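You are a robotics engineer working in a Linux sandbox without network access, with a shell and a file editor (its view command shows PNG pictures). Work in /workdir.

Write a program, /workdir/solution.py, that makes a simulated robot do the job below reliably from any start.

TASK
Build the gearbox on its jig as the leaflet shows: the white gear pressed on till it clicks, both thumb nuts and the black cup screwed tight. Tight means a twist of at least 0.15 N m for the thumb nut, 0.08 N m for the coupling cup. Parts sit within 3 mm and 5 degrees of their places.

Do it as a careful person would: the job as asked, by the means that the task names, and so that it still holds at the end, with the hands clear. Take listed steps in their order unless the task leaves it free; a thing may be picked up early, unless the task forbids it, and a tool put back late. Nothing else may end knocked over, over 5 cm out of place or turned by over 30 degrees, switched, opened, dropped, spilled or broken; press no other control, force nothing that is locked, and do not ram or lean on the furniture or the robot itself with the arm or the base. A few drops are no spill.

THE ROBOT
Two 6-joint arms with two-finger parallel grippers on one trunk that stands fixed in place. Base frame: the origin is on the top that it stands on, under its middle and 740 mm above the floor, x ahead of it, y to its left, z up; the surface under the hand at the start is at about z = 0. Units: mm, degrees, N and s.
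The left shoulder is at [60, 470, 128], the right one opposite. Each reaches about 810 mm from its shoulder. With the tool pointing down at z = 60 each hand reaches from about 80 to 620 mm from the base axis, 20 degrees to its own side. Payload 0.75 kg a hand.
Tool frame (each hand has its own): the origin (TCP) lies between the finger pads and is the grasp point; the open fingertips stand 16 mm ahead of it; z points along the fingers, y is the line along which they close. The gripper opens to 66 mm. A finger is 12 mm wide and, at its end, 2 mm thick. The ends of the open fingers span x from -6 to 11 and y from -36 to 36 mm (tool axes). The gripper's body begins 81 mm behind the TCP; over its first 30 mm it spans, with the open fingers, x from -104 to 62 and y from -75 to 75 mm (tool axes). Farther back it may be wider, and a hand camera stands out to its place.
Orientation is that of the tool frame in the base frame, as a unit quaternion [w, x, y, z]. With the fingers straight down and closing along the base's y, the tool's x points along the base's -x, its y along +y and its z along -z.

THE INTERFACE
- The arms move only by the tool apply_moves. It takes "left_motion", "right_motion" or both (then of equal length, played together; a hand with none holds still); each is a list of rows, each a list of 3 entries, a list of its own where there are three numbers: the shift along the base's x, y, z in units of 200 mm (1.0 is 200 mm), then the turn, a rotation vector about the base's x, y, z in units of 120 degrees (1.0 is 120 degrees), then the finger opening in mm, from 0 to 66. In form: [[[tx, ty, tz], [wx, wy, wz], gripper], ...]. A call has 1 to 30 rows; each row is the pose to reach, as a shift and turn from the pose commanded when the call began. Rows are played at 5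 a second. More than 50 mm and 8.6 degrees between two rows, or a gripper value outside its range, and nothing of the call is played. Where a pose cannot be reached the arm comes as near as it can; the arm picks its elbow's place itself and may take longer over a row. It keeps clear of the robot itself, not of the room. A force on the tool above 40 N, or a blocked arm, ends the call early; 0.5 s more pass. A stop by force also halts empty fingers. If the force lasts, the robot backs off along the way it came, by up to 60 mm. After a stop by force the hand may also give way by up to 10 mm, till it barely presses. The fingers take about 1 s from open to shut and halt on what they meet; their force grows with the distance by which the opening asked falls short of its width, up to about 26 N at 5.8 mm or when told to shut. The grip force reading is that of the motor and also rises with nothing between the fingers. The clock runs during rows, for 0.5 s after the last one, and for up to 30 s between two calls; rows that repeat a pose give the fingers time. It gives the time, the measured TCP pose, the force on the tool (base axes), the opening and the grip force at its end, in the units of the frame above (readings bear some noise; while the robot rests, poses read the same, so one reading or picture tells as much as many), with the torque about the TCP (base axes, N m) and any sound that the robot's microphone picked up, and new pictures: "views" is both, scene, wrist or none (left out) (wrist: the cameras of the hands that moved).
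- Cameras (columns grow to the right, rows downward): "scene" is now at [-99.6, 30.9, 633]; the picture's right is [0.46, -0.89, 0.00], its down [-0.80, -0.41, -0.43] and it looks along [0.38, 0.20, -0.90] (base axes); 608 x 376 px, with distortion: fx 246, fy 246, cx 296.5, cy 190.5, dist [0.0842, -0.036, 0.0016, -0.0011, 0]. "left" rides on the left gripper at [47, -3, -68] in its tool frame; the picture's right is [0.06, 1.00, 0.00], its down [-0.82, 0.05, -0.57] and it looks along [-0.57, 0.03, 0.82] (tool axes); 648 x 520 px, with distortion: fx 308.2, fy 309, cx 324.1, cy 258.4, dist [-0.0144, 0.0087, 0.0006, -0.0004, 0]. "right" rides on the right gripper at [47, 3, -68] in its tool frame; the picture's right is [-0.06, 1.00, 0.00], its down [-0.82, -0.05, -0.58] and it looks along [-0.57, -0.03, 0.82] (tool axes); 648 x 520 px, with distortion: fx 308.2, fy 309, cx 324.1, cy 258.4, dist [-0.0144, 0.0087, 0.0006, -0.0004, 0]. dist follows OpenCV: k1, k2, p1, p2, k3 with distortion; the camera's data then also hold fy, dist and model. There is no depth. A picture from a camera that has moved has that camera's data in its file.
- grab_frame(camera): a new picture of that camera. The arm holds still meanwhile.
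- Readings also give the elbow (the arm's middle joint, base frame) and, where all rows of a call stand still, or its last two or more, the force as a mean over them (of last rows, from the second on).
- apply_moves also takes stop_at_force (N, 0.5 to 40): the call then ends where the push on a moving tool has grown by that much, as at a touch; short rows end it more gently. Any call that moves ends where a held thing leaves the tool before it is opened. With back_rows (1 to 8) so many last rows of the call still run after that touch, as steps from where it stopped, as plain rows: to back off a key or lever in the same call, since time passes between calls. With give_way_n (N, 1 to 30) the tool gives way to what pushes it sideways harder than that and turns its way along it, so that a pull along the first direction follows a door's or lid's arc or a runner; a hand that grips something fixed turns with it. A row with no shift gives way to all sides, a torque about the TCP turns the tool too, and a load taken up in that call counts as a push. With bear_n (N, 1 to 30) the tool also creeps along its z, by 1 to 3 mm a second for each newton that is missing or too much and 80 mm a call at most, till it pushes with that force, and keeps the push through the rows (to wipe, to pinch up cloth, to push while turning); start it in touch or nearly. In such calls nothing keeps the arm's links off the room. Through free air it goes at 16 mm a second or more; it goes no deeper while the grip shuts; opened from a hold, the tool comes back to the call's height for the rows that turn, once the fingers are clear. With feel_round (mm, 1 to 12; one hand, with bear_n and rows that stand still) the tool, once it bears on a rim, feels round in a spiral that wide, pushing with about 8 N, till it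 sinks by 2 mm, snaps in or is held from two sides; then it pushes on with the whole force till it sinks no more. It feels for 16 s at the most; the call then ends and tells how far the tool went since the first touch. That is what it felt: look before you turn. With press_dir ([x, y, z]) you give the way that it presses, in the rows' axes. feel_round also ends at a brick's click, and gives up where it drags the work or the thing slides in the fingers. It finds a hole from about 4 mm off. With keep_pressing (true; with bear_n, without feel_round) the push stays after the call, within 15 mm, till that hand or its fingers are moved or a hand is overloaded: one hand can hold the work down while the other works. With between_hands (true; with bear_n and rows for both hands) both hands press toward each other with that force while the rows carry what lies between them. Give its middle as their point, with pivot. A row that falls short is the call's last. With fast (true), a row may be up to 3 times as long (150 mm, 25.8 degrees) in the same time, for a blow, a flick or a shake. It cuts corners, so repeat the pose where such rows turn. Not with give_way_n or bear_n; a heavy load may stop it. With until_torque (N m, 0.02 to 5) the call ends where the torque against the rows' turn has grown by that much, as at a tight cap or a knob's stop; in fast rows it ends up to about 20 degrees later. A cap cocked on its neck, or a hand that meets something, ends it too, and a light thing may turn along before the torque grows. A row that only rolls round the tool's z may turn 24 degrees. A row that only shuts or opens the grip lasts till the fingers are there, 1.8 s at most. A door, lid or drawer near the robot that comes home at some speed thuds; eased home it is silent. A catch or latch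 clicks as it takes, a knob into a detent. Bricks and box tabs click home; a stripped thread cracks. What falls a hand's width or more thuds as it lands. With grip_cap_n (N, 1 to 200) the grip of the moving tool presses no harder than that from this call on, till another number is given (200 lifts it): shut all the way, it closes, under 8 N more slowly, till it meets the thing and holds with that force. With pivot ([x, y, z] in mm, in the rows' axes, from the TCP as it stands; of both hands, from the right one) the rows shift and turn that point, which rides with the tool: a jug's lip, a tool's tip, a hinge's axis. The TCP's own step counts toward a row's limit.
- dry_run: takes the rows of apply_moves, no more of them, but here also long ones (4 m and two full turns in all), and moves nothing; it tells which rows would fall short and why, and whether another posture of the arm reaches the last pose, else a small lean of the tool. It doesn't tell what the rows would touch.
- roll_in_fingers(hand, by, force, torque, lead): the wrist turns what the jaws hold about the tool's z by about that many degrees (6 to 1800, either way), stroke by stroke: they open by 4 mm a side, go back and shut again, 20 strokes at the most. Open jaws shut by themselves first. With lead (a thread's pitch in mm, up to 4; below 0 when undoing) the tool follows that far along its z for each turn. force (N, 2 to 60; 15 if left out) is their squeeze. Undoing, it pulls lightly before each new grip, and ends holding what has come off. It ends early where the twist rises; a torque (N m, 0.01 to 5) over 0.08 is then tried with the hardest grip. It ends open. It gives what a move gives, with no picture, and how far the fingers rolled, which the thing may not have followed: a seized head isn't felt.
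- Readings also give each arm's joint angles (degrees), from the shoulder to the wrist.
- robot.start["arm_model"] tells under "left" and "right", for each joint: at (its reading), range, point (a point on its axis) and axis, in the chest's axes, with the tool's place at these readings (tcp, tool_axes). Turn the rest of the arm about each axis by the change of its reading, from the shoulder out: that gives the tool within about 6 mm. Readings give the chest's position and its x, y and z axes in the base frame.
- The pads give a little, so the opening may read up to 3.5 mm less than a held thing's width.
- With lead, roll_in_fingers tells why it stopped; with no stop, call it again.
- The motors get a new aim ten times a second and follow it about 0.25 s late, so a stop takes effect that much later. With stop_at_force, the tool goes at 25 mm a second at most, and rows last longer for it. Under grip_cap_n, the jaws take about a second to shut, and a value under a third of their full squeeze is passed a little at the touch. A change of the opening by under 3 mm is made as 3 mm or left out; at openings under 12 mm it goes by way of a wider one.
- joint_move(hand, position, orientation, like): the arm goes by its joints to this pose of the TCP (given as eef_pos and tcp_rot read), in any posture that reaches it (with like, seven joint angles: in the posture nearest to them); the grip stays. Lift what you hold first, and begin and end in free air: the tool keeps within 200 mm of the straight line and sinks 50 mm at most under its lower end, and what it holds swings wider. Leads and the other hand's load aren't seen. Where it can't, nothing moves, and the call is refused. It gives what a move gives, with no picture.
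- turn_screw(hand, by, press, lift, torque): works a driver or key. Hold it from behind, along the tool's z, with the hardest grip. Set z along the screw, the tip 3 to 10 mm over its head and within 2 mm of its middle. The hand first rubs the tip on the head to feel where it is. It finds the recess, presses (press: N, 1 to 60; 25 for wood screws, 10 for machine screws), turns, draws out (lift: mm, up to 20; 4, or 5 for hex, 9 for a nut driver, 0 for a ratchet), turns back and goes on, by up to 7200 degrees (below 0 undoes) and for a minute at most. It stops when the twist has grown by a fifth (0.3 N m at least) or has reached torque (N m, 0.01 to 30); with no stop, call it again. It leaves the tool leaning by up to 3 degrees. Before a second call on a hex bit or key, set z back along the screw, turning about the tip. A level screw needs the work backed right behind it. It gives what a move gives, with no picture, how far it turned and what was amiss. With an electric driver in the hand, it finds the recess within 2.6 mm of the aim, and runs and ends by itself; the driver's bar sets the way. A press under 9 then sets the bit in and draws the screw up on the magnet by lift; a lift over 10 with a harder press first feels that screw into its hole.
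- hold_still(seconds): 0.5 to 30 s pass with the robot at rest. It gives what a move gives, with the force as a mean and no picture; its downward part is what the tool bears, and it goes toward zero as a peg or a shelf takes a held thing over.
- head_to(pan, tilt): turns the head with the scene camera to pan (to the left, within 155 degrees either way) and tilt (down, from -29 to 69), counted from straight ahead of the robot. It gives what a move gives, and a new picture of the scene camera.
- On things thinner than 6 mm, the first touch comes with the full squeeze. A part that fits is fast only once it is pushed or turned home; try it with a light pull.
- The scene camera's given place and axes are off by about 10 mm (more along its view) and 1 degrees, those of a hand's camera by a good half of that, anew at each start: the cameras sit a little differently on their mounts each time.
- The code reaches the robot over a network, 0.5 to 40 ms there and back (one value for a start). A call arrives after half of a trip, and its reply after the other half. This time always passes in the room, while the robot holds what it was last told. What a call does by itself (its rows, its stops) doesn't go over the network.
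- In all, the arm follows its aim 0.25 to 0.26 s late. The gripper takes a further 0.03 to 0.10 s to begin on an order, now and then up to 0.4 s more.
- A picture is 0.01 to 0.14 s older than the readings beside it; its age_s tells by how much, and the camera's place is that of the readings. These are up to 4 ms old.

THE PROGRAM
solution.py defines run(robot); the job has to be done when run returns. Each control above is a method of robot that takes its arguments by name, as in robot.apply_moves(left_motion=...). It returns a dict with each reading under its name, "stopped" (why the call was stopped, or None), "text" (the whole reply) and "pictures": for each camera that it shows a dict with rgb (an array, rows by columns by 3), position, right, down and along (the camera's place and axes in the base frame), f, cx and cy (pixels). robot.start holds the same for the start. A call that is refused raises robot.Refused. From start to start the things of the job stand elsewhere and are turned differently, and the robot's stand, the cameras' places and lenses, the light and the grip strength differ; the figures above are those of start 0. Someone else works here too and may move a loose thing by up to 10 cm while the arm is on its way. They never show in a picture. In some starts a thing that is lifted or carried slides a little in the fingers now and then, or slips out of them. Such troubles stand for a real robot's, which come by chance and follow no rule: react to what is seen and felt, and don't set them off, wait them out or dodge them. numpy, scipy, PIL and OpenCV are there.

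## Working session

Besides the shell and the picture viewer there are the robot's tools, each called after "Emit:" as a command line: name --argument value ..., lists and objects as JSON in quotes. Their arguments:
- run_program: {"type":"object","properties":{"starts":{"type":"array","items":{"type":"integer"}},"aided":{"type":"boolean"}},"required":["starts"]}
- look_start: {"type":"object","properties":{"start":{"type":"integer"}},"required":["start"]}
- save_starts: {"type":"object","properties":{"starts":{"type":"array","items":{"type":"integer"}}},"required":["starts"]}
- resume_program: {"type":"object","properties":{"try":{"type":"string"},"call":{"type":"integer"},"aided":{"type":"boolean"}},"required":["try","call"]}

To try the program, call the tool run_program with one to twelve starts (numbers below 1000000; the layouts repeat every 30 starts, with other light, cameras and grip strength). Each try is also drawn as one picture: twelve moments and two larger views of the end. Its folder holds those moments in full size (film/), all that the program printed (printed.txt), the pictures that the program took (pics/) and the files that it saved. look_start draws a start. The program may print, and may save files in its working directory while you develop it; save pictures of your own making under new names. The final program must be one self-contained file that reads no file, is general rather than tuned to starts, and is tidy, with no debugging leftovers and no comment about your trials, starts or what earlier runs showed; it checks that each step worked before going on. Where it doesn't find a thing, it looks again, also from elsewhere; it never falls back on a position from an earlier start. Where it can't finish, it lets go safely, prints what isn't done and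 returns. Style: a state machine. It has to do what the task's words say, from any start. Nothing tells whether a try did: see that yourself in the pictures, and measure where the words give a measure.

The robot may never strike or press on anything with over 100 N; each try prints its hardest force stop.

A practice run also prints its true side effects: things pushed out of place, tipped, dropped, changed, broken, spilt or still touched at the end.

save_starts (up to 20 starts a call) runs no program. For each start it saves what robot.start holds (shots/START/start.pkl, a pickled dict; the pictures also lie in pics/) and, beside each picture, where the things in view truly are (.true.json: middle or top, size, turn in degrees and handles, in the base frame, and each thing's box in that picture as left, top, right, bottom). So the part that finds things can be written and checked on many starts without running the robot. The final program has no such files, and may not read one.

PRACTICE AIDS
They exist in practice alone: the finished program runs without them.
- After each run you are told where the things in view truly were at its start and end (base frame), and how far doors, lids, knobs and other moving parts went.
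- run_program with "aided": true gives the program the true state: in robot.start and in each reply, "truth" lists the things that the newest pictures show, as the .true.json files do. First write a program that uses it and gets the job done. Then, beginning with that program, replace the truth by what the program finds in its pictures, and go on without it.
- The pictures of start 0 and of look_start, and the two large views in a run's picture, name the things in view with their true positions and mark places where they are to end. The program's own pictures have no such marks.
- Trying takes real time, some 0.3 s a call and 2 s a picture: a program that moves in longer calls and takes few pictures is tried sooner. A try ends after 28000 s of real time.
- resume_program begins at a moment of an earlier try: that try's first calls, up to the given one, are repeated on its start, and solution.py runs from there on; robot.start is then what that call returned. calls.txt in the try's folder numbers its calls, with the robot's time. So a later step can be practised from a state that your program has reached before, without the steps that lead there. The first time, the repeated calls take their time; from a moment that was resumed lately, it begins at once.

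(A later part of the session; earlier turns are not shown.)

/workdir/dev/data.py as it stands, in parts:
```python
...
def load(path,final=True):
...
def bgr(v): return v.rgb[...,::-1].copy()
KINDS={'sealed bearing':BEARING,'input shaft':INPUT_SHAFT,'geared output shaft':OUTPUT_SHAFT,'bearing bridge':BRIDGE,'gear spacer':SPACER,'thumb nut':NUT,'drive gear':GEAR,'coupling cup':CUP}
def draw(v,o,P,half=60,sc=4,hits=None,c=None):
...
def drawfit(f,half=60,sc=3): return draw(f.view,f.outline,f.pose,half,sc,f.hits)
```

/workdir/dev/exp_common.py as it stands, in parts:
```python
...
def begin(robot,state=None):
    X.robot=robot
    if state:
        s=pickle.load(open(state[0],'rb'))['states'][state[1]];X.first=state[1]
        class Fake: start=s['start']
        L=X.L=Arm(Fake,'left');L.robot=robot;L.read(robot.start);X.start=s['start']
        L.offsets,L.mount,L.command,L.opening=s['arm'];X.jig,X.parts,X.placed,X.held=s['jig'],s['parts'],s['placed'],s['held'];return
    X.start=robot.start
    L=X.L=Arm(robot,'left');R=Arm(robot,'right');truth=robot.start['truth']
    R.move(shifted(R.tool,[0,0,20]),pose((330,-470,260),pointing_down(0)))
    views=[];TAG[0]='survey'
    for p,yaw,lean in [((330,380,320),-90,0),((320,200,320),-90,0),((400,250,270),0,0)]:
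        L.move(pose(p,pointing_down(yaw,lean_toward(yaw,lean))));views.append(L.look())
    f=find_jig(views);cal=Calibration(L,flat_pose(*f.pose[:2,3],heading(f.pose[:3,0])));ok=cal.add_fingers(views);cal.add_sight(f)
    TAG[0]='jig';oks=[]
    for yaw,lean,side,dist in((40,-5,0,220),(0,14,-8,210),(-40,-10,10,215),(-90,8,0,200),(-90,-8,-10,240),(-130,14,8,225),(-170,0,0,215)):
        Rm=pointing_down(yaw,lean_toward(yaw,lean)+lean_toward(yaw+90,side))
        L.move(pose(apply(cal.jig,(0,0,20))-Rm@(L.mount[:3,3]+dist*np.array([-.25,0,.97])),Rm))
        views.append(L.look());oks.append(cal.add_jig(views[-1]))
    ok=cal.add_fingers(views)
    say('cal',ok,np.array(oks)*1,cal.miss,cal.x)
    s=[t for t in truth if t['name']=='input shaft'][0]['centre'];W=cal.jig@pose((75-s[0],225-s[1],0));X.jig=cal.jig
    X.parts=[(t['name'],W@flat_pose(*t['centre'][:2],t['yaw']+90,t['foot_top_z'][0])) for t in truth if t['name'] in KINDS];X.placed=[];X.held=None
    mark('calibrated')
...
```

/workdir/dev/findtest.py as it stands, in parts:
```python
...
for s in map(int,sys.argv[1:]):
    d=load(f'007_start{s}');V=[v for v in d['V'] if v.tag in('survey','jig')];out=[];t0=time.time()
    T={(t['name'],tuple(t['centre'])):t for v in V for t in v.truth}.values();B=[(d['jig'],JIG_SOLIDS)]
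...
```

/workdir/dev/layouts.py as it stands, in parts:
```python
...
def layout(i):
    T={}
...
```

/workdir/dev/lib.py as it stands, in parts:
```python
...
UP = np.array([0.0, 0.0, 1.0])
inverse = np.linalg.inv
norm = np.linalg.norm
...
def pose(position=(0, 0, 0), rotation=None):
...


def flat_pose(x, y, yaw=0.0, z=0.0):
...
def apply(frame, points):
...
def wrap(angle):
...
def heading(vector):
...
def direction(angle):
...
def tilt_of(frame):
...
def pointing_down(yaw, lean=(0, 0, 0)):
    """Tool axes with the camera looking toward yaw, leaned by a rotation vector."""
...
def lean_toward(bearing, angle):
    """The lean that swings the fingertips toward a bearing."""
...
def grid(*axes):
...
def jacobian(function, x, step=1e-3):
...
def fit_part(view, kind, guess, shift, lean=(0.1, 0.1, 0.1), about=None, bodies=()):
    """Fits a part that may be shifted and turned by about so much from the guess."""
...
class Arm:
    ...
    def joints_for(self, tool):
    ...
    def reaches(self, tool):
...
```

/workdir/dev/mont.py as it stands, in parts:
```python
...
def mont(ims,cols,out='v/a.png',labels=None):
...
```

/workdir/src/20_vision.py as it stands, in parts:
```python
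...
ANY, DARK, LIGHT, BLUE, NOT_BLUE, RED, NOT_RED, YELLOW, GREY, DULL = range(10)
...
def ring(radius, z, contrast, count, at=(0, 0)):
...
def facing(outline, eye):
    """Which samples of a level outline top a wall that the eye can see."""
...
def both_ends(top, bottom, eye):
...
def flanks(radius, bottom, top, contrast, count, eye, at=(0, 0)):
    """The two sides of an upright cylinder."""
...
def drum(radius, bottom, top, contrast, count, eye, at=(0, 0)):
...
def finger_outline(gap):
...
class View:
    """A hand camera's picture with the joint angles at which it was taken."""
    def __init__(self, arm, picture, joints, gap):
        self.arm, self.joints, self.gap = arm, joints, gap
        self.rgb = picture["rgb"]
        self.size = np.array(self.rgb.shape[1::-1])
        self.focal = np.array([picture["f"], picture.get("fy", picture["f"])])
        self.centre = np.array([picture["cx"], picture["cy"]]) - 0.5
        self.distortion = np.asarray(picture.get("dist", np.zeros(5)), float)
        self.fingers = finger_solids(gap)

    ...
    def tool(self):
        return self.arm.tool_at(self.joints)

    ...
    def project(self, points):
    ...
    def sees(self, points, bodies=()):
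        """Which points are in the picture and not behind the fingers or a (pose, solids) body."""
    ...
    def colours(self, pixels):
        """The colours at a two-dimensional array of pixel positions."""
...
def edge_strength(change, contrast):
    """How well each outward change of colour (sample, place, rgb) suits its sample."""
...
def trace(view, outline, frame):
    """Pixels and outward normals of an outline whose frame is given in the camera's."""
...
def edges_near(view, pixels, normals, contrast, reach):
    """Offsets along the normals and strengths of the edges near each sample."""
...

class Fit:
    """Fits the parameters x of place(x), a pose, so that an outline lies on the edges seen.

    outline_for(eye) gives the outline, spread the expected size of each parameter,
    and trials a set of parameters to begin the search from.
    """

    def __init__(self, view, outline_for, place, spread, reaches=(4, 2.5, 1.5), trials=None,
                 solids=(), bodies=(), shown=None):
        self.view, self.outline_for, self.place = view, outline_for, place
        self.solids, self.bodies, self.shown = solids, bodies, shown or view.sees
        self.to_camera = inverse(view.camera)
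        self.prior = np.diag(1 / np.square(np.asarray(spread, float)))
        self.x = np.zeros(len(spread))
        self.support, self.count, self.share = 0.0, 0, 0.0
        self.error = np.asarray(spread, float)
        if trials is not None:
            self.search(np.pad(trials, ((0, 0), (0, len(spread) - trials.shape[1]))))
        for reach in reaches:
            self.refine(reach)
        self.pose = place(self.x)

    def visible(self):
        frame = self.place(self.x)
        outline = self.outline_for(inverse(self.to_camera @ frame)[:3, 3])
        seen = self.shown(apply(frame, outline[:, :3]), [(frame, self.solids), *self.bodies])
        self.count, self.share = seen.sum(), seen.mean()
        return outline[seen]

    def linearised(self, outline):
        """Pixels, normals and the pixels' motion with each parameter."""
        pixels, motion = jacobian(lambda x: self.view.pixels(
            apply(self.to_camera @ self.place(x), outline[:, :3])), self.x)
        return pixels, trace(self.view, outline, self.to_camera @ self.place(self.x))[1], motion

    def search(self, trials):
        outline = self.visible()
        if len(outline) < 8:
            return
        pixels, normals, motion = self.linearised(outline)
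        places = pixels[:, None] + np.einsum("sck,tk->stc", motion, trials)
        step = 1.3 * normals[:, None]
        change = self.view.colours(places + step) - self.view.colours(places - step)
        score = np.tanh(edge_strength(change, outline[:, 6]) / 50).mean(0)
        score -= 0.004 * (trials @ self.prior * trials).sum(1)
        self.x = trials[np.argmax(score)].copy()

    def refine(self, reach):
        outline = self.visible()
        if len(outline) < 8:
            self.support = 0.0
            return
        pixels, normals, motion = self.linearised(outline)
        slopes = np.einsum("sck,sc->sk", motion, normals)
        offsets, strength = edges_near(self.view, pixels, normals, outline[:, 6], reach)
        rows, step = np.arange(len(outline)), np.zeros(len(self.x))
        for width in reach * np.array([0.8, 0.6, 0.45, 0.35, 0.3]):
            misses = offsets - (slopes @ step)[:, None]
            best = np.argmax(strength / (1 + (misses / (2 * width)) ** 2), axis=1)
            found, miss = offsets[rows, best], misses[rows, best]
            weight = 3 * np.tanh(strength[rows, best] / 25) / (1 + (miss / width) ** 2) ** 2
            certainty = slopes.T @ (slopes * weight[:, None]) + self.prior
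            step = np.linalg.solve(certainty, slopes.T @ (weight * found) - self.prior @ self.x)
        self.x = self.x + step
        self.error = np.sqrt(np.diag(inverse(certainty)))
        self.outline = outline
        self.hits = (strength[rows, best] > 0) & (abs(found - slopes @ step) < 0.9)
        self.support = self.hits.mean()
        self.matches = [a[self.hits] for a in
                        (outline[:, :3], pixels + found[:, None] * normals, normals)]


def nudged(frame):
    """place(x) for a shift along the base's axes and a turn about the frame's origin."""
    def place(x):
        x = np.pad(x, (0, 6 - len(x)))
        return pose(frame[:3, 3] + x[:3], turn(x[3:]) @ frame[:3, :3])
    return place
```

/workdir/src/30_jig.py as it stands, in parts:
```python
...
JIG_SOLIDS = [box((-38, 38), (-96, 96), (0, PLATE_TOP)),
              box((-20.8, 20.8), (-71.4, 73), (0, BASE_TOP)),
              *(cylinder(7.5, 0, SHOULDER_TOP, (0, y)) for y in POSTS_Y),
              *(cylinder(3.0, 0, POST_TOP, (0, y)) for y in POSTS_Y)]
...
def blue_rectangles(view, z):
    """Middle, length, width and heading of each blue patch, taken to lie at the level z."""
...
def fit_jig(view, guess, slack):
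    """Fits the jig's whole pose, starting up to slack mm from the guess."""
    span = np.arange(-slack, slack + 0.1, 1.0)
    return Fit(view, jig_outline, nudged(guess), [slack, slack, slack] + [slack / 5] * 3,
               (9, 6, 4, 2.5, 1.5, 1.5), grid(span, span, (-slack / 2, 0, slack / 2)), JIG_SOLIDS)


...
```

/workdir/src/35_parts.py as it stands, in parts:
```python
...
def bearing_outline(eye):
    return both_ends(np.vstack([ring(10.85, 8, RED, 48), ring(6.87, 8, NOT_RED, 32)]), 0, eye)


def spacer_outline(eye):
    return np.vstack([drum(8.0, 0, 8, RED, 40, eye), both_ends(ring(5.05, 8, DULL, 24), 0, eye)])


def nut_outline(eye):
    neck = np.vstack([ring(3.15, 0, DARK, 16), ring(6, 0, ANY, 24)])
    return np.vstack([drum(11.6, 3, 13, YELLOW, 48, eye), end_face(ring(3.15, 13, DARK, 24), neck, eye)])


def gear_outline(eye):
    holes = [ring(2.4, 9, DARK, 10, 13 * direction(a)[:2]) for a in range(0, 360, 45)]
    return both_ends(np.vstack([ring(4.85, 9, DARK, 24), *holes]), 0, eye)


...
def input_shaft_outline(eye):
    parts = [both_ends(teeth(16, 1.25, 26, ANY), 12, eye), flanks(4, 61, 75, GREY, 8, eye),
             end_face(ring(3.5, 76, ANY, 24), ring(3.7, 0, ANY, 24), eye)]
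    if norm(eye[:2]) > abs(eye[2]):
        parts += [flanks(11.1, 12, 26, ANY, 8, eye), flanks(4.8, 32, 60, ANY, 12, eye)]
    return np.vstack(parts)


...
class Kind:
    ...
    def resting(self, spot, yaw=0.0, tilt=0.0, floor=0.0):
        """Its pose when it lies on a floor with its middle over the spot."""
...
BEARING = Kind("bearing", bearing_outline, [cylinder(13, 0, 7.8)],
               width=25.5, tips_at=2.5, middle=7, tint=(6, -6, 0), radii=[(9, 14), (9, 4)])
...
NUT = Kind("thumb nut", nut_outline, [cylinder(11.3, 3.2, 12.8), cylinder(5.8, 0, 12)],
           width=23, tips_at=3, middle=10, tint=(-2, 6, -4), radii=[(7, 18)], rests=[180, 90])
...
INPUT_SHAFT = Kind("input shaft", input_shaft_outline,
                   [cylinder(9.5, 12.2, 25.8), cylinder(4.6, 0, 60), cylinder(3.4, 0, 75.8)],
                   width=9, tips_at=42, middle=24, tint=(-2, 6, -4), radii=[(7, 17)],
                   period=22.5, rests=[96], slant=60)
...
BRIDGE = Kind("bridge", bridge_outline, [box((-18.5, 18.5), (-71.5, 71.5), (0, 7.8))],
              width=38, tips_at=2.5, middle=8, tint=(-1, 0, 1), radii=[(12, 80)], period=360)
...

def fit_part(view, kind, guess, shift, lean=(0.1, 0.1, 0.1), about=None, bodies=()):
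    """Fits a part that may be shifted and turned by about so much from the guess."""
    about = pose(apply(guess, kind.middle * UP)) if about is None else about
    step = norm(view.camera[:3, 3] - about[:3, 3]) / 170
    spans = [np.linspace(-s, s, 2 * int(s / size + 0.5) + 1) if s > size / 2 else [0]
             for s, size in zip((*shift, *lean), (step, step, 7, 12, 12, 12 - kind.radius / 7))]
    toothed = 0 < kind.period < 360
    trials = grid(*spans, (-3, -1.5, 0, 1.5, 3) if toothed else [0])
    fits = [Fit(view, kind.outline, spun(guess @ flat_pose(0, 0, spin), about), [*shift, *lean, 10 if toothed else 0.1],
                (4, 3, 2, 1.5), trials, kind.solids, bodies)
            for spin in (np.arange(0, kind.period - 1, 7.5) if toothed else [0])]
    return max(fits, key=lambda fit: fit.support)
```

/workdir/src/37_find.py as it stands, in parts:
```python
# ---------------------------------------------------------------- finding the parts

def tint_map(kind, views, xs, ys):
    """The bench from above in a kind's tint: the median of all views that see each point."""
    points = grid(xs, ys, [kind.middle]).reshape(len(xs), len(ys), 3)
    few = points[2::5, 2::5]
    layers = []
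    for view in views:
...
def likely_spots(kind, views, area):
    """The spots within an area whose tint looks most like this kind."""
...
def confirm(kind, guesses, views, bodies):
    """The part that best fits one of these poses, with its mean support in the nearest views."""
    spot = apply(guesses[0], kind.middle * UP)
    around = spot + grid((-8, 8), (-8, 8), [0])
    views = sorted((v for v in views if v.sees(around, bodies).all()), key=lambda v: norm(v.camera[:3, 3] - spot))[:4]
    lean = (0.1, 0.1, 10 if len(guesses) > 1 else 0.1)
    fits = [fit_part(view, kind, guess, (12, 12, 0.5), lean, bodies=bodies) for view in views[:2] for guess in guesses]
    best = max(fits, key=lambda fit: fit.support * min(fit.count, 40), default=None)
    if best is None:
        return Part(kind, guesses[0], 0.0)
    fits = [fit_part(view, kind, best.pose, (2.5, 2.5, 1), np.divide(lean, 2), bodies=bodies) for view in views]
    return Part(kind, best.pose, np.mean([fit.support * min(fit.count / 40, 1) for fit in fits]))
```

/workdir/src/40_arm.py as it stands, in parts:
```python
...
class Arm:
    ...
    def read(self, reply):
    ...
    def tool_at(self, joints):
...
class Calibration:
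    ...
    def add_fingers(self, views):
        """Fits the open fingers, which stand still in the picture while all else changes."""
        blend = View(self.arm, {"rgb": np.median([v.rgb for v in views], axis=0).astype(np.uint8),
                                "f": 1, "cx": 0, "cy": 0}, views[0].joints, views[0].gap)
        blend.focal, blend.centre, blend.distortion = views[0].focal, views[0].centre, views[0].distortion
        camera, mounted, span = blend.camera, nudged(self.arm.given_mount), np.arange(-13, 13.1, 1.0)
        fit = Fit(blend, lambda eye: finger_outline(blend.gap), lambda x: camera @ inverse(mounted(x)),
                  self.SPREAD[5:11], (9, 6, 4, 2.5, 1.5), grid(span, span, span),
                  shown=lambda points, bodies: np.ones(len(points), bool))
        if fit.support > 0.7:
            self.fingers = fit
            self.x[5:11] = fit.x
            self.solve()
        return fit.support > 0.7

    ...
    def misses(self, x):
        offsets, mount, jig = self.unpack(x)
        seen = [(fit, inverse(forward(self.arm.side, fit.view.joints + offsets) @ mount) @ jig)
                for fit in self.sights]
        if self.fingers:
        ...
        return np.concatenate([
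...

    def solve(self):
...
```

```bash
cd /workdir && cat > dev/resid.py <<'E'
import sys;sys.path.insert(0,'dev')
from data import *
import collections
S=[2,4,5,8,9,11,12,13,15,16,21,28]
R=collections.defaultdict(list);Z=collections.defaultdict(list);ims=collections.defaultdict(list)
def groups(f,n):
    v=f.view;o=f.outline;fr=inverse(v.camera)@f.pose;px,nr=trace(v,o,fr);off,st=edges_near(v,px,nr,o[:,6],3);b=(st/(1+(off/2)**2)).argmax(1);i=np.arange(len(o));mm=off[i,b]*apply(fr,o[:,:3])[:,2]/308
    for s,m,w in zip(o,mm,st[i,b]):
        r=norm(s[:2]);key=(round(r,1) if n!='drive gear' or r<6 or r>17 else 2.4,'fl' if abs(s[5])>.5 else round(s[2],1),int(s[6]))
        if n=='bearing bridge': key=(0,)+key[1:]
        R[n,key].append((m,w))
for s in S:
    d=load(f'007_start{s}')
    for v in d['V']:
        if v.tag not in KINDS: continue
        k=KINDS[v.tag];tip=apply(v.tool,(10,0,75));t=min((t for t in v.truth if t['name']==v.tag),key=lambda t:norm(apply(d['W'],t['centre'])-tip),default=None)
        if t is None or t['tilt']>5: continue
        c=apply(d['W'],t['centre'])
        if norm(c-tip)>25: continue
        P=flat_pose(*c[:2],t['yaw']+90,t['foot_top_z'][0]);f=fit_part(v,k,P,(4,4,.3),(.1,.1,3));groups(f,v.tag)
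        g=fit_part(v,k,f.pose,(2,2,3),(.1,.1,1));Z[v.tag].append((g.x[2],f.support,g.support));ims[v.tag].append(drawfit(f,*(lambda h:(h,90/h))(int(np.ptp(v.project(apply(f.pose,f.outline[:,:3])),axis=0).max()/2+8))))
for n in Z:
    z=np.array(Z[n]);print(n,len(z),'z',z[:,0].mean().round(2),z[:,0].std().round(2),'sup',np.sort(z[:,1])[:4],z[:,1].mean().round(2),z[:,2].mean().round(2))
    for (m,key),r in sorted(R.items(),key=str):
        if m==n: r=np.array(r);h=r[:,1]>0;print('   ',[float(x) if x!='fl' else x for x in key],len(r),f'found {h.mean():.2f} str {np.median(r[h,1]):.0f} mm',np.percentile(r[h,0],[25,50,75]))
mont([i[:180,:180] for n in ims for i in (ims[n]*3)[:7]],7)
E
python dev/resid.py
```

```text
thumb nut 18 z 1.38 1.36 sup [0.71 0.74 0.74 0.74] 0.82 0.87
    [11.6, 'fl', 7.0] 108 found 1.00 str 21 mm [0.3  0.52 0.63]
    [11.6, 13.0, 7.0] 516 found 1.00 str 19 mm [0.01 0.16 0.31]
    [11.6, 3.0, 7.0] 348 found 1.00 str 15 mm [-0.28 -0.04  0.22]
    [3.1, 13.0, 1.0] 90 found 1.00 str 68 mm [-0.04  0.01  0.05]
    [3.2, 13.0, 1.0] 342 found 1.00 str 66 mm [-0.03  0.01  0.05]
gear spacer 9 z -1.28 1.81 sup [0.59 0.6  0.62 0.66] 0.7 0.76
    [5.0, 8.0, 9.0] 216 found 1.00 str 37 mm [-0.01  0.15  0.37]
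    [8.0, 'fl', 5.0] 36 found 1.00 str 35 mm [-0.33 -0.15 -0.03]
    [8.0, 0.0, 5.0] 157 found 0.82 str 28 mm [-0.94 -0.68 -0.37]
    [8.0, 8.0, 5.0] 203 found 1.00 str 33 mm [-0.12 -0.02  0.03]
sealed bearing 46 z 0.59 0.69 sup [0.54 0.94 0.94 0.94] 0.98 0.99
    [10.8, 8.0, 5.0] 2208 found 0.99 str 36 mm [-0.03  0.04  0.11]
    [6.9, 8.0, 6.0] 1472 found 0.99 str 36 mm [-0.04  0.03  0.09]
coupling cup 8 z 0.33 0.83 sup [0.81 0.83 0.83 0.84] 0.86 0.86
    [6.6, 28.0, 1.0] 192 found 0.93 str 23 mm [-0.04  0.12  0.28]
    [9.8, 'fl', 1.0] 144 found 0.98 str 49 mm [-0.45 -0.11  0.05]
    [9.8, 0.0, 1.0] 159 found 0.97 str 24 mm [-0.05  0.04  0.1 ]
    [9.8, 28.0, 1.0] 225 found 0.98 str 63 mm [-0.03  0.02  0.09]
input shaft 12 z -0.14 0.32 sup [0.76 0.8  0.8  0.8 ] 0.86 0.86
    [10.0, 26.0, 0.0] 311 found 0.95 str 38 mm [-0.06 -0.01  0.06]
    [11.2, 26.0, 0.0] 148 found 0.93 str 27 mm [-0.07  0.    0.08]
    [11.3, 26.0, 0.0] 12 found 0.92 str 26 mm [-0.05  0.04  0.11]
    [3.5, 76.0, 0.0] 288 found 0.99 str 44 mm [-0.07 -0.02  0.02]
    [4.0, 'fl', 8.0] 192 found 0.98 str 17 mm [0.07 0.21 0.41]
drive gear 8 z 1.53 1.34 sup [0.86 0.96 1.   1.  ] 0.98 1.0
    [2.4, 9.0, 1.0] 640 found 1.00 str 133 mm [-0.07 -0.    0.07]
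    [4.8, 9.0, 1.0] 192 found 1.00 str 127 mm [0.05 0.1  0.17]
geared output shaft 8 z 0.18 0.21 sup [0.7  0.7  0.75 0.75] 0.79 0.8
    [27.5, 24.5, 1.0] 700 found 0.82 str 45 mm [-0.05  0.01  0.14]
    [28.7, 24.5, 1.0] 152 found 0.99 str 44 mm [0.   0.06 0.13]
    [28.8, 24.5, 1.0] 200 found 0.98 str 41 mm [-0.02  0.04  0.14]
    [3.7, 57.0, 0.0] 256 found 0.95 str 44 mm [-0.18 -0.05  0.06]
    [4.8, 'fl', 0.0] 160 found 0.99 str 32 mm [-0.09  0.06  0.23]
bearing bridge 4 z 0.14 0.45 sup [0.7  0.75 0.78 0.81] 0.76 0.76
    [0.0, 0.0, 3.0] 123 found 0.98 str 37 mm [-0.24 -0.14 -0.05]
    [0.0, 12.0, 0.0] 256 found 0.96 str 28 mm [-0.21  0.09  0.51]
    [0.0, 12.0, 3.0] 76 found 1.00 str 57 mm [-0.21 -0.11 -0.04]
    [0.0, 8.0, 0.0] 160 found 1.00 str 34 mm [-0.06  0.09  0.27]
    [0.0, 8.0, 1.0] 98 found 1.00 str 42 mm [-0.08  0.02  0.08]
    [0.0, 8.0, 3.0] 110 found 0.99 str 63 mm [-0.11  0.02  0.1 ]
```

View /workdir/v/a.png

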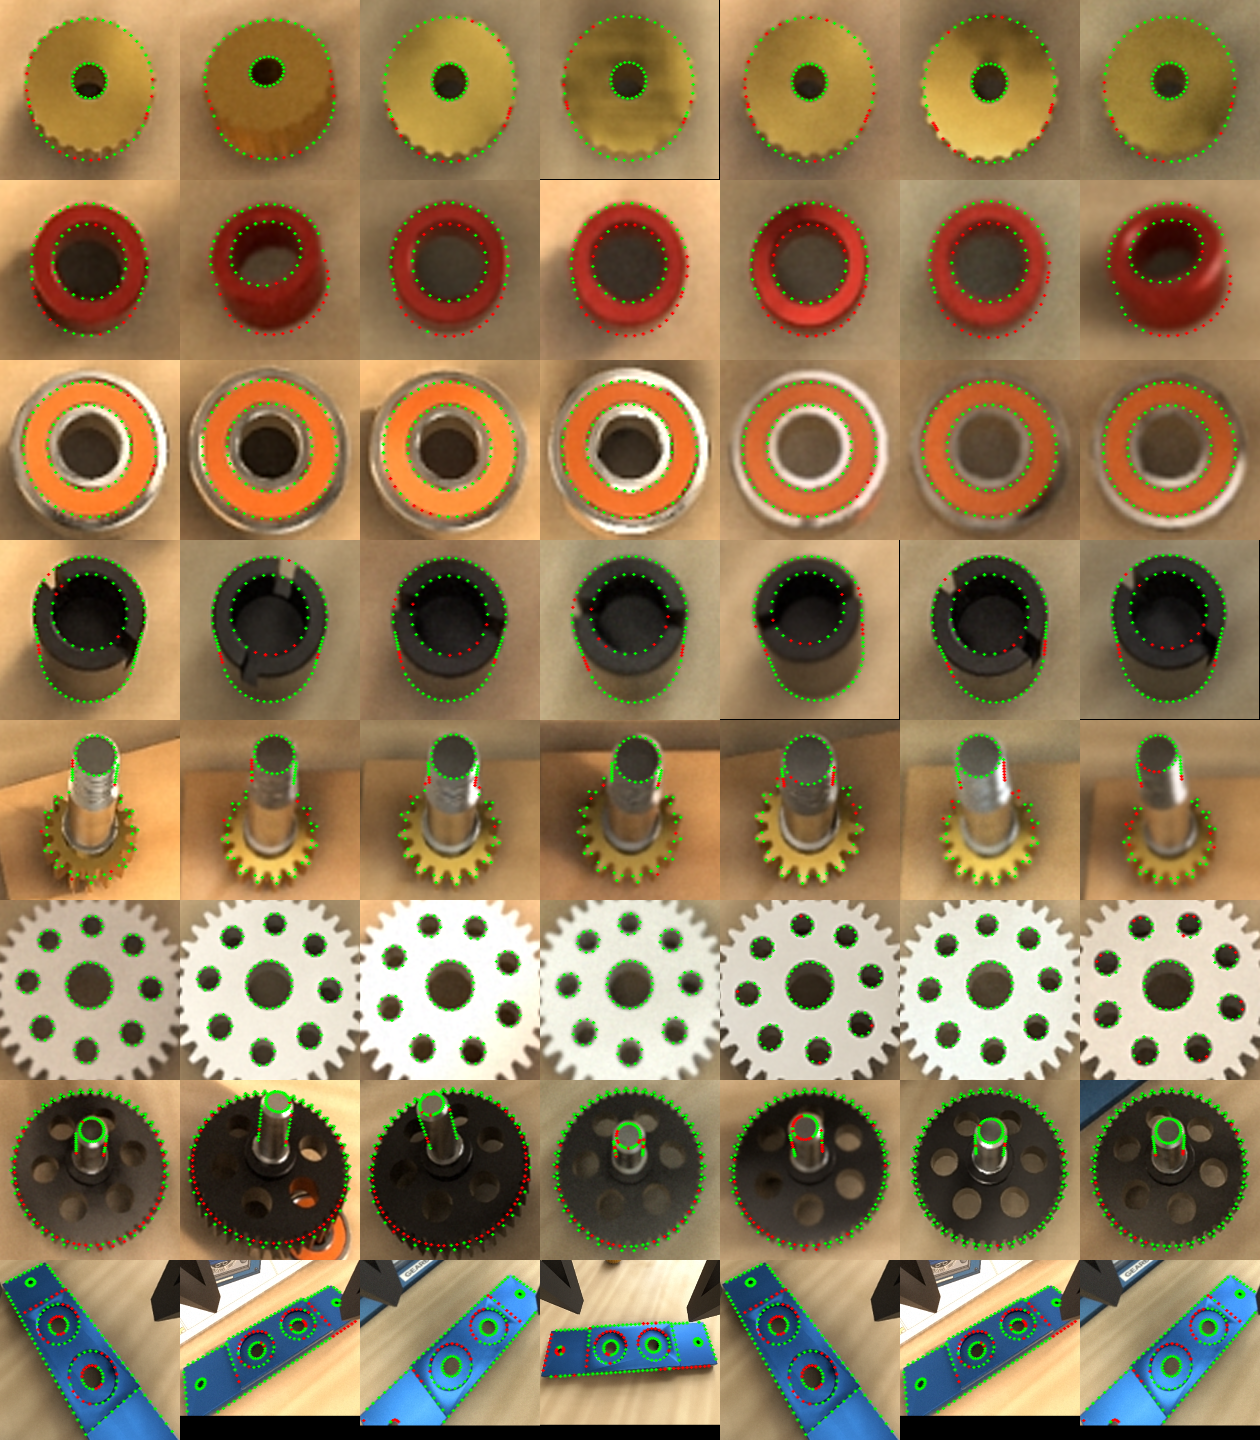

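```bash
cd /workdir && python - <<'E'
s=open('src/20_vision.py').read()
a=s.index('class Fit:');b=s.index('def nudged')
s=s[:a]+'''class Fit:
    """Fits the parameters x of place(x), a pose, so that an outline lies on the edges in the views.

    outline_for(eye) gives the outline, spread the expected size of each parameter,
    and trials a set of parameters to begin the search from. Support is the share of the
    visible outline that was found, and share the part of the outline that is visible.
    """

    def __init__(self, views, outline_for, place, spread, reaches, trials=None, solids=(), bodies=()):
        self.views, self.outline_for, self.place = views, outline_for, place
        self.solids, self.bodies = solids, bodies
        self.prior = np.diag(1 / np.square(np.asarray(spread, float)))
        self.x = np.zeros(len(spread))
        self.support, self.share = 0.0, 0.0
        if trials is not None:
            self.search(np.pad(trials, ((0, 0), (0, len(spread) - trials.shape[1]))))
        for reach in reaches:
            self.refine(reach)
        self.pose = place(self.x)

    def linearised(self):
        """For each view the visible samples, their pixels, normals and motion with each parameter."""
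        frame, slopes = jacobian(self.place, self.x)
        sights, shares = [], []
        for view in self.views:
            to_camera = inverse(view.camera)
            outline = self.outline_for(inverse(to_camera @ frame)[:3, 3])
            seen = view.sees(apply(frame, outline[:, :3]), [(frame, self.solids), *self.bodies])
            shares.append(seen.sum() / max(len(seen), 1))
            if seen.sum() >= 8:
                pixels, normals = trace(view, outline[seen], to_camera @ frame)
                motion = [view.pixels(apply(to_camera @ (frame + 1e-3 * slope), outline[seen, :3])) - pixels
                          for slope in np.moveaxis(slopes, 2, 0)]
                sights.append((view, outline[seen], pixels, normals, 1e3 * np.stack(motion, -1)))
        self.share = np.mean(shares)
        return sights

    def search(self, trials):
        scores = [np.zeros((1, len(trials)))]
        for view, outline, pixels, normals, motion in self.linearised():
            places, step = pixels[:, None] + np.swapaxes(motion @ trials.T, 1, 2), 1.3 * normals[:, None]
            change = view.colours(places + step) - view.colours(places - step)
            scores.append(np.tanh(edge_strength(change, outline[:, 6]) / 50))
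        score = np.vstack(scores).mean(0) - 0.004 * (trials @ self.prior * trials).sum(1)
        self.x = trials[np.argmax(score)].copy()

    def refine(self, reach):
        sights = [(outline, pixels, normals, motion, *edges_near(view, pixels, normals, outline[:, 6], reach))
                  for view, outline, pixels, normals, motion in self.linearised()]
        if not sights:
            self.support = 0.0
            return
        outline, pixels, normals, motion, offsets, strength = map(np.concatenate, zip(*sights))
        slopes = np.einsum("sck,sc->sk", motion, normals)
        rows, step = np.arange(len(outline)), np.zeros(len(self.x))
        for width in reach * np.array([0.8, 0.6, 0.45, 0.35, 0.3]):
            misses = offsets - (slopes @ step)[:, None]
            best = np.argmax(strength / (1 + (misses / (2 * width)) ** 2), axis=1)
            found, miss = offsets[rows, best], misses[rows, best]
            weight = 3 * np.tanh(strength[rows, best] / 25) / (1 + (miss / width) ** 2) ** 2
            certainty = slopes.T @ (slopes * weight[:, None]) + self.prior
            step = np.linalg.solve(certainty, slopes.T @ (weight * found) - self.prior @ self.x)
        self.x = self.x + step
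        hits = (strength[rows, best] > 0) & (abs(found - slopes @ step) < 0.9)
        self.support = hits.sum() / max(len(hits), 40)
        self.matches = [a[hits] for a in (outline[:, :3], pixels + found[:, None] * normals, normals)]
        self.outline, self.hits, self.error, self.view = outline, hits, np.sqrt(np.diag(inverse(certainty))), self.views[0]  #DBG


'''+s[b:]
s=s.replace('''        self.arm, self.joints, self.gap = arm, joints, gap
        self.rgb = picture["rgb"]
''','''        self.arm, self.picture, self.joints, self.gap = arm, picture, joints, gap
        self.rgb, self.correction = picture["rgb"], np.eye(4)
''').replace("return self.arm.tool_at(self.joints)","return self.correction @ self.arm.tool_at(self.joints)")
open('src/20_vision.py','w').write(s)

s=open('src/30_jig.py').read()
s=s.replace("Fit(view, jig","Fit([view], jig")
open('src/30_jig.py','w').write(s)

s=open('src/35_parts.py').read()
s=s.replace("ring(10.85, 8, RED, 48), ring(6.87,","ring(10.9, 8, RED, 48), ring(6.9,")
s=s.replace('''    return np.vstack([drum(8.0, 0, 8, RED, 40, eye), both_ends(ring(5.05, 8, DULL, 24), 0, eye)])''','''    bore = ring(5.05, 8, DULL, 40)
    return np.vstack([drum(7.95, 1, 8, RED, 48, eye), both_ends(bore[facing(bore, eye)], 0, eye)])''')
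s=s.replace("drum(11.6, 3, 13","drum(11.8, 3, 13").replace("13 * direction(a)","13.1 * direction(a)").replace("ring(4.85, 9","ring(4.95, 9").replace("flanks(4, 61","flanks(4.15, 61")
s=s.replace("def fit_part(view,","def fit_part(views,").replace("norm(view.camera[:3, 3] - about","norm(views[0].camera[:3, 3] - about").replace("Fit(view, kind","Fit(views, kind")
open('src/35_parts.py','w').write(s)

s=open('src/37_find.py').read()
s=s.replace("fit_part(view,","fit_part([view],").replace("fit.support * min(fit.count, 40)","fit.support").replace("fit.support * min(fit.count / 40, 1)","fit.support")
s+='''

def bridge_guesses(views, area):
    """Both ways round on each blue patch of about the bridge's size."""
    found = []
    for view in views:
        for middle, length, width, angle in blue_rectangles(view, 6):
            if (125 < length < 175 and 30 < width < 65 and inside(area, middle)
                    and all(norm(middle - guesses[0][:2, 3]) > 6 for guesses in found)):
                found.append([flat_pose(*middle, angle + quarter) for quarter in (90, -90)])
    return found


def inside(area, spot):
    return all(low < value < high for (low, high), value in zip(area, spot))


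def find_parts(kind, count, views, area, bodies):
    """Up to count parts of a kind within an area, the surest first."""
    def surest(parts):
        kept = []
        for part in sorted(parts, key=lambda part: -part.support):
            if part.support > LIKELY and all(norm(part.spot - other.spot) > 15 for other in kept):
                kept.append(part)
        return kept[:count]

    if kind is BRIDGE:
        return surest(confirm(kind, [guess], views, bodies) for guesses in bridge_guesses(views, area) for guess in guesses)
    spots = likely_spots(kind, views, area)
    parts = [confirm(kind, [kind.resting(spot, floor=floor)], views, bodies)
             for spot in spots for floor in ([STAND_FLOOR, 0] if kind is INPUT_SHAFT else [0])]
    for tilt in kind.rests:
        if sum(part.support > SURE for part in surest(parts)) < count:
            yaws = range(0, 360, 20) if tilt < 180 else [0]
            parts += [confirm(kind, [kind.resting(spot, yaw, tilt) for yaw in yaws], views, bodies) for spot in spots[:5]]
    return surest(parts)
'''
s=s.replace('''finding the parts

''','''finding the parts

LIKELY, SURE = 0.5, 0.7
STAND_FLOOR = 5.0


''').replace("lean = (0.1, 0.1, 10 if len(guesses) > 1 else 0.1)","lean = (0.1, 0.1, 10 if len(guesses) > 1 else 3 if kind is BRIDGE else 0.1)")
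open('src/37_find.py','w').write(s)

s=open('src/40_arm.py').read()
a=s.index('        blend = View(');b=s.index('        if fit.support > 0.7:')
s=s[:a]+'''        rgb = np.median([view.rgb for view in views], axis=0).astype(np.uint8)
        blend = View(self.arm, {**views[0].picture, "rgb": rgb}, views[0].joints, views[0].gap)
        blend.fingers = []
        camera, mounted, span = blend.camera, nudged(self.arm.given_mount), np.arange(-13, 13.1, 1.0)
        fit = Fit([blend], lambda eye: finger_outline(blend.gap), lambda x: camera @ inverse(mounted(x)),
                  self.SPREAD[5:11], (9, 6, 4, 2.5, 1.5), grid(span, span, span))
'''+s[b:]
s=s.replace("fit.view.","fit.views[0].")
open('src/40_arm.py','w').write(s)
E
python dev/build.py; cat > dev/findtest.py <<'E'
import sys;sys.path.insert(0,'dev')
from data import *
for s in map(int,sys.argv[1:]):
    d=load(f'007_start{s}');V=[v for v in d['V'] if v.tag in('survey','jig')];out=[];t0=time.time()
    T={(t['name'],tuple(t['centre'])):t for v in V for t in v.truth}.values();B=[(d['jig'],JIG_SOLIDS)]
    for n,k in KINDS.items():
        good=[]
        for p in find_parts(k,{BEARING:4,NUT:2}.get(k,1),V,((0,620),(-320,700)),B):
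            t=min((t for t in T if t['name']==n),key=lambda t:norm((apply(d['W'],t['centre'])-p.spot)[:2]));e=norm((apply(d['W'],t['centre'])-apply(p.pose,UP*k.height/2))[:2])
            good.append(f'{p.support*100:.0f}/{e:.0f}'+(' TILT' if abs(t['tilt']-tilt_of(p.pose))>8 else '')+(f" y{wrap(heading(p.pose[:3,0])-t['yaw']-90-heading(d['W'][:3,0])):.0f}" if k is BRIDGE else ''))
            if k is BRIDGE: good.append(f"flip {confirm(k,[p.pose@flat_pose(0,0,180)],V,B).support*100:.0f}")
        out.append(n.split()[-1][:3]+' '+' '.join(good))
    print(s,' | '.join(out),int(time.time()-t0),flush=True)
E
(python dev/findtest.py 2 4 5 8 9 11 > /tmp/a & python dev/findtest.py 12 13 15 16 21 28 > /tmp/b; wait; cat /tmp/a /tmp/b)
```

```text
2 bea 100/1 100/0 100/0 99/0 | sha 92/1 | sha 76/0 | bri 91/1 y0 flip 79 | spa 85/1 | nut 98/1 96/1 | gea 100/1 | cup 96/1 22
4 bea 100/0 100/1 100/1 100/0 | sha 89/1 | sha 77/2 | bri 80/1 y0 flip 69 | spa 87/1 | nut 90/1 86/1 | gea 100/1 | cup 85/1 17
5 bea 100/1 100/1 100/1 100/1 | sha 90/1 | sha 82/1 | bri 90/2 y0 flip 78 | spa 90/1 | nut 96/1 91/1 | gea 100/1 | cup 88/1 25
8 bea 100/1 99/0 96/1 74/1 | sha 85/1 | sha 73/2 | bri 85/1 y0 flip 60 | spa 86/1 | nut 87/2 79/1 | gea 95/2 | cup 95/1 20
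9 bea 100/1 100/0 100/0 100/1 | sha 92/1 | sha 76/1 | bri 92/2 y-0 flip 72 | spa 87/1 | nut 91/3 70/2 | gea 100/1 | cup 88/1 23
11 bea 100/1 96/1 95/0 92/3 | sha 82/0 | sha 63/1 | bri 75/1 y-0 flip 60 | spa 84/1 | nut 94/1 69/0 | gea 100/1 | cup 73/1 43
12 bea 100/1 100/1 99/2 96/0 | sha 76/1 | sha 73/1 | bri 78/1 y-0 flip 67 | spa 81/3 | nut 73/1 | gea 88/1 | cup 80/2 19
13 bea 100/0 100/1 100/1 99/1 | sha 95/0 | sha 78/1 | bri 88/2 y1 flip 72 | spa 95/3 | nut 96/2 91/0 | gea 100/1 | cup 90/4 17
15 bea 100/1 100/1 100/0 100/0 | sha 91/1 | sha 74/1 | bri 91/1 y0 flip 72 | spa 97/3 | nut 95/1 93/1 | gea 100/1 | cup 97/1 24
16 bea 100/1 100/2 100/1 100/1 | sha 89/1 | sha 64/1 | bri 89/2 y-0 flip 74 | spa 89/2 | nut 95/1 92/3 | gea 100/1 | cup 92/3 38
21 bea 100/1 100/0 99/0 99/0 | sha 88/0 | sha 79/1 | bri 86/1 y0 flip 67 | spa 95/2 | nut 96/1 84/1 | gea 100/1 | cup 94/0 20
28 bea 100/1 100/1 100/0 100/1 | sha 88/1 | sha 81/1 | bri 88/1 y0 flip 74 | spa 94/0 | nut 95/1 73/1 | gea 100/1 | cup 90/1 28
```

```bash
cd /workdir && cat > dev/cover.py <<'E'
import sys;sys.path.insert(0,'dev')
from data import *
d=load('007_start5');A=d['arms'];A['left'].offsets*=0;pic=d['V'][0].picture
SV={'left':[((350,610,300),-90,-5),((330,400,310),-90,0),((330,190,300),-90,0),((400,140,250),-35,0),((210,150,280),-130,0),((240,370,280),-170,0),((400,330,280),0,-10),((380,470,280),70,0)],
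'right':[((330,-330,280),90,0),((400,-180,250),45,0),((290,-110,280),90,10),((190,-240,280),130,0)]}
JV={'left':[(40,-5,40,220),(0,16,-30,210),(-40,-14,-85,215),(-90,8,-90,200),(-90,-13,-40,240),(-130,16,-100,225),(-170,0,0,215)],
'right':[(70,28,70,400),(130,42,95,320),(50,30,85,260),(10,42,45,320),(-40,45,80,260),(-90,50,65,280),(-90,40,85,220)]}
xs,ys=np.arange(0,620,5.),np.arange(-320,700,5.);P=grid(xs,ys,[8]);ims=[]
for jig in((335,270),(335,120)):
    cnt=np.zeros(len(P))
    for side in SV:
        arm=A[side];Ts=[pose(p,pointing_down(y,lean_toward(y,l))) for p,y,l in SV[side]]
        for yaw,lean,b,dist in JV[side]:
            Rm=pointing_down(yaw,lean_toward(b,lean))
            for dd in range(dist,700,20):
                T=pose(np.r_[jig,20]-Rm@(arm.mount[:3,3]+dd*np.array([-.25,0,.97])),Rm)
                if arm.reaches(T): break
            if side=='right': print(dd,T[:3,3].round(),arm.joints_for(T).round())
            Ts.append(T)
        for T in Ts:
            if not arm.reaches(T): print('no',side,T[:3,3],arm.joints_for(T))
            v=View(arm,pic,arm.joints_for(T),66);cnt+=v.sees(P)&(norm(P-v.camera[:3,3],axis=1)<500)
    im=cv2.applyColorMap((cnt.reshape(len(xs),-1).clip(0,6)*42).astype(np.uint8),cv2.COLORMAP_VIRIDIS);im=cv2.resize(im,None,fx=3,fy=3,interpolation=0)
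    from layouts import layout,SH
    for i in range(30):
        for t in layout(i):
            if t['name'] in SH: cv2.circle(im,(int((t['centre'][1]+320)*.6),int(t['centre'][0]*.6)),2,(0,0,255),-1)
    ims.append(im[::-1,::-1])
mont(ims,2)
E
python dev/cover.py
```

```text
440 [261.  58. 307.] [69. 29. 37.  0. 86. -1.]
320 [372.  91. 183.] [ 53.  39.  49.  31.  62. -84.]
400 [289.  74. 275.] [64. 33. 37. 11. 82. 15.]
320 [193. 152. 181.] [ 86.  37.  53. -31.  59.  84.]
260 [297. 150. 155.] [66. 37. 60. 15. 40. 98.]
680 [124. -53. 485.] [ 90.  -4.  56. -19.  81. 175.]
680 [297. -14. 552.] [ 55.  23.  11.  19. 108. 158.]
no right [124.33 -53.26 484.92] [ 90.07  -3.79  56.43 -19.2   80.71 174.95]
no right [296.88 -14.11 551.84] [ 55.47  23.38  11.23  19.49 108.23 157.86]
400 [270. -66. 277.] [ 61.   1.  84.   5.  67. -10.]
320 [372. -59. 183.] [  41.   15.   89.   41.   56. -107.]
260 [317.  15. 171.] [57. 21. 78. 16. 56.  1.]
320 [193.   2. 181.] [ 84.   7. 101. -37.  44.  95.]
260 [297.  -0. 155.] [ 57.  11. 102.  34.  29.  73.]
300 [257. -14. 182.] [ 67.   1. 111.  -6.  17. 162.]
220 [324.  33. 136.] [ 56.  22.  86.  29.  39. 128.]
```

View /workdir/v/a.png

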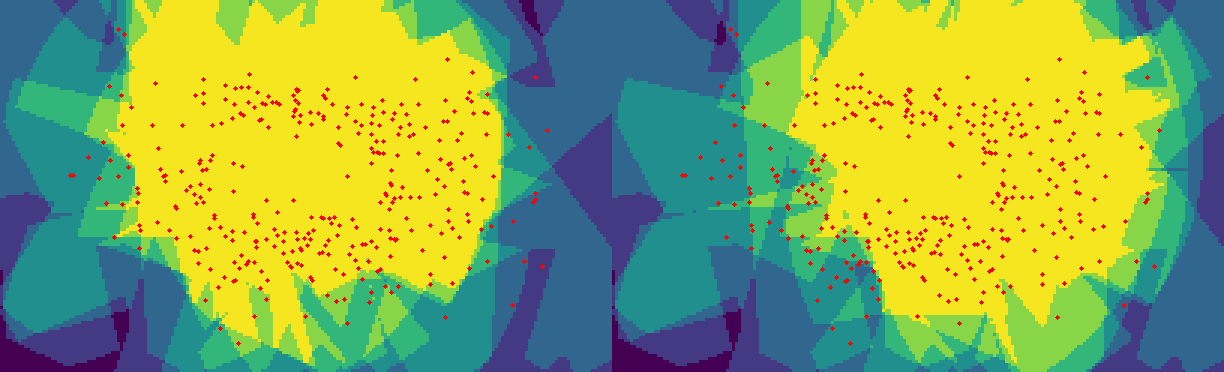

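```bash
cd /workdir && python - <<'E'
import pickle,glob,collections,re
C=collections.Counter();K=set()
for f in sorted(glob.glob('runs/0[12]*/log.pkl')):
    d=pickle.load(open(f,'rb'))
    for l in d['log']:
        r=l['reply'];K|=set(r)
        C['S',re.sub(r'[-\d.]+','#',str(r.get('stopped')))[:150]]+=1;C['H',str(r.get('heard'))]+=1
        for t in r['text'].splitlines():
            if ': [' not in t and not t.startswith(('left_','right_','time')): C['T',re.sub(r'[-\d.]+','#',t)[:230]]+=1
for k,v in sorted(C.items()): print(v,k)
print(K)
E
grep -h -A14 "pick bearing bridge" runs/01[6-9]*/out.txt | cut -c1-200 | head -40; grep -h -B1 -A1 "truth" runs/01[6-9]*/out.txt | grep -B1 "MARK.*shaft" | cut -c1-150
```

```text
2074 ('H', 'None')
2 ('H', 'snap')
2056 ('S', 'None')
4 ('S', 'stopped in row # (left hand): it sank and bears again, or is held from two sides; the commanded pose is now the measured one')
11 ('S', 'stopped in row # (left hand): the force on the tool passed its limit at # N (the readings are from after the stop); the commanded pose is now the meas')
2 ('S', 'stopped in row # (left hand): the held thing left the tool; the commanded pose is now the measured one')
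3 ('S', 'stopped in row # (left hand): the torque grew by the amount asked; the commanded pose is now the measured one')
1 ('T', 'fingers rolled: #')
2 ('T', 'heard: snap')
1 ('T', "right hand out of reach, approached as far as the arm can: row # (row #: the arm can't take that pose from this posture; short by # mm and # degrees)")
4 ('T', 'stopped in row # (left hand): it sank and bears again, or is held from two sides; the commanded pose is now the measured one')
11 ('T', 'stopped in row # (left hand): the force on the tool passed its limit at # N (the readings are from after the stop); the commanded pose is now the measured one')
2 ('T', 'stopped in row # (left hand): the held thing left the tool; the commanded pose is now the measured one')
3 ('T', 'stopped in row # (left hand): the torque grew by the amount asked; the commanded pose is now the measured one')
35 ('T', 'stops so far: #, the hardest at # N')
1 ('T', 'strokes: #')
{'right_wrist_force', 'left_elbow', 'right_joint angles', 'right_tcp_rot', 'stopped in row 14 (left hand)', 'left_tcp_rot', 'stopped in row 2 (left hand)', 'right hand out of reach, approached as far as the arm can', 'the left tool went since the first touch', 'chest axes', 'left_moment', 'heard', 'stopped in row 6 (left hand)', 'left_finger_gap', 'left_mean force', 'stopped', "right joints allow a turn about the tool's z of", 'time', 'left_joint angles', 'right_mean force', 'text', 'head pan, tilt', 'right_elbow', 'right_finger_force', 'stopped in row 5 (left hand)', 'chest position', "left joints allow a turn about the tool's z of", 'truth', 'stopped in row 4 (left hand)', 'stops so far', 'right_finger_gap', 'left_wrist_force', 'stopped in row 3 (left hand)', 'stopped in row 7 (left hand)', 'right_moment', 'left_finger_force', 'strokes', 'left_eef_pos',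 'stopped in row 9 (left hand)', 'right_eef_pos', 'fingers rolled'}
[170] pick bearing bridge [176.57 108.3    0.  ] 234.09 [ 1.43 -0.48  0.24] 0.41
[175]  settled True [ 0.25 -0.44 -0.56 -0.13 -0.04  0.04]
[177]  gap 37.8 27.9 [ 0.31  0.22  0.08  0.03 -0.14  0.07]
[179]  held [ 0.41 -0.09 -0.42 -2.08 -0.23 -0.65] [0.03 0.02 0.04 0.06 0.29 0.06] 0.75 0.84 [ 3.18 -0.06 15.44] [ 0.01 -0.   -1.  ]
[182]  held [-0.01 -0.04 -0.06  0.    0.13  0.  ] [0.03 0.02 0.03 0.06 0.3  0.06] 0.74 0.84 [ 3.17 -0.12 15.44] [ 0.01  0.   -1.  ]
[182]  jig [-0.62 -0.    0.04 -0.   -0.   -0.01] [0.15 0.7  0.4  0.15 0.15 0.12] 0.59 22
[182] MARK hover
[140]  truth [([335.0, 255.0, 42.0], 0, [13.0, 70.0])]
[140] MARK geared output shaft
--
[168]  truth [([335.0, 292.0, 51.0], 0, [13.0, 89.0])]
[168] MARK input shaft
```

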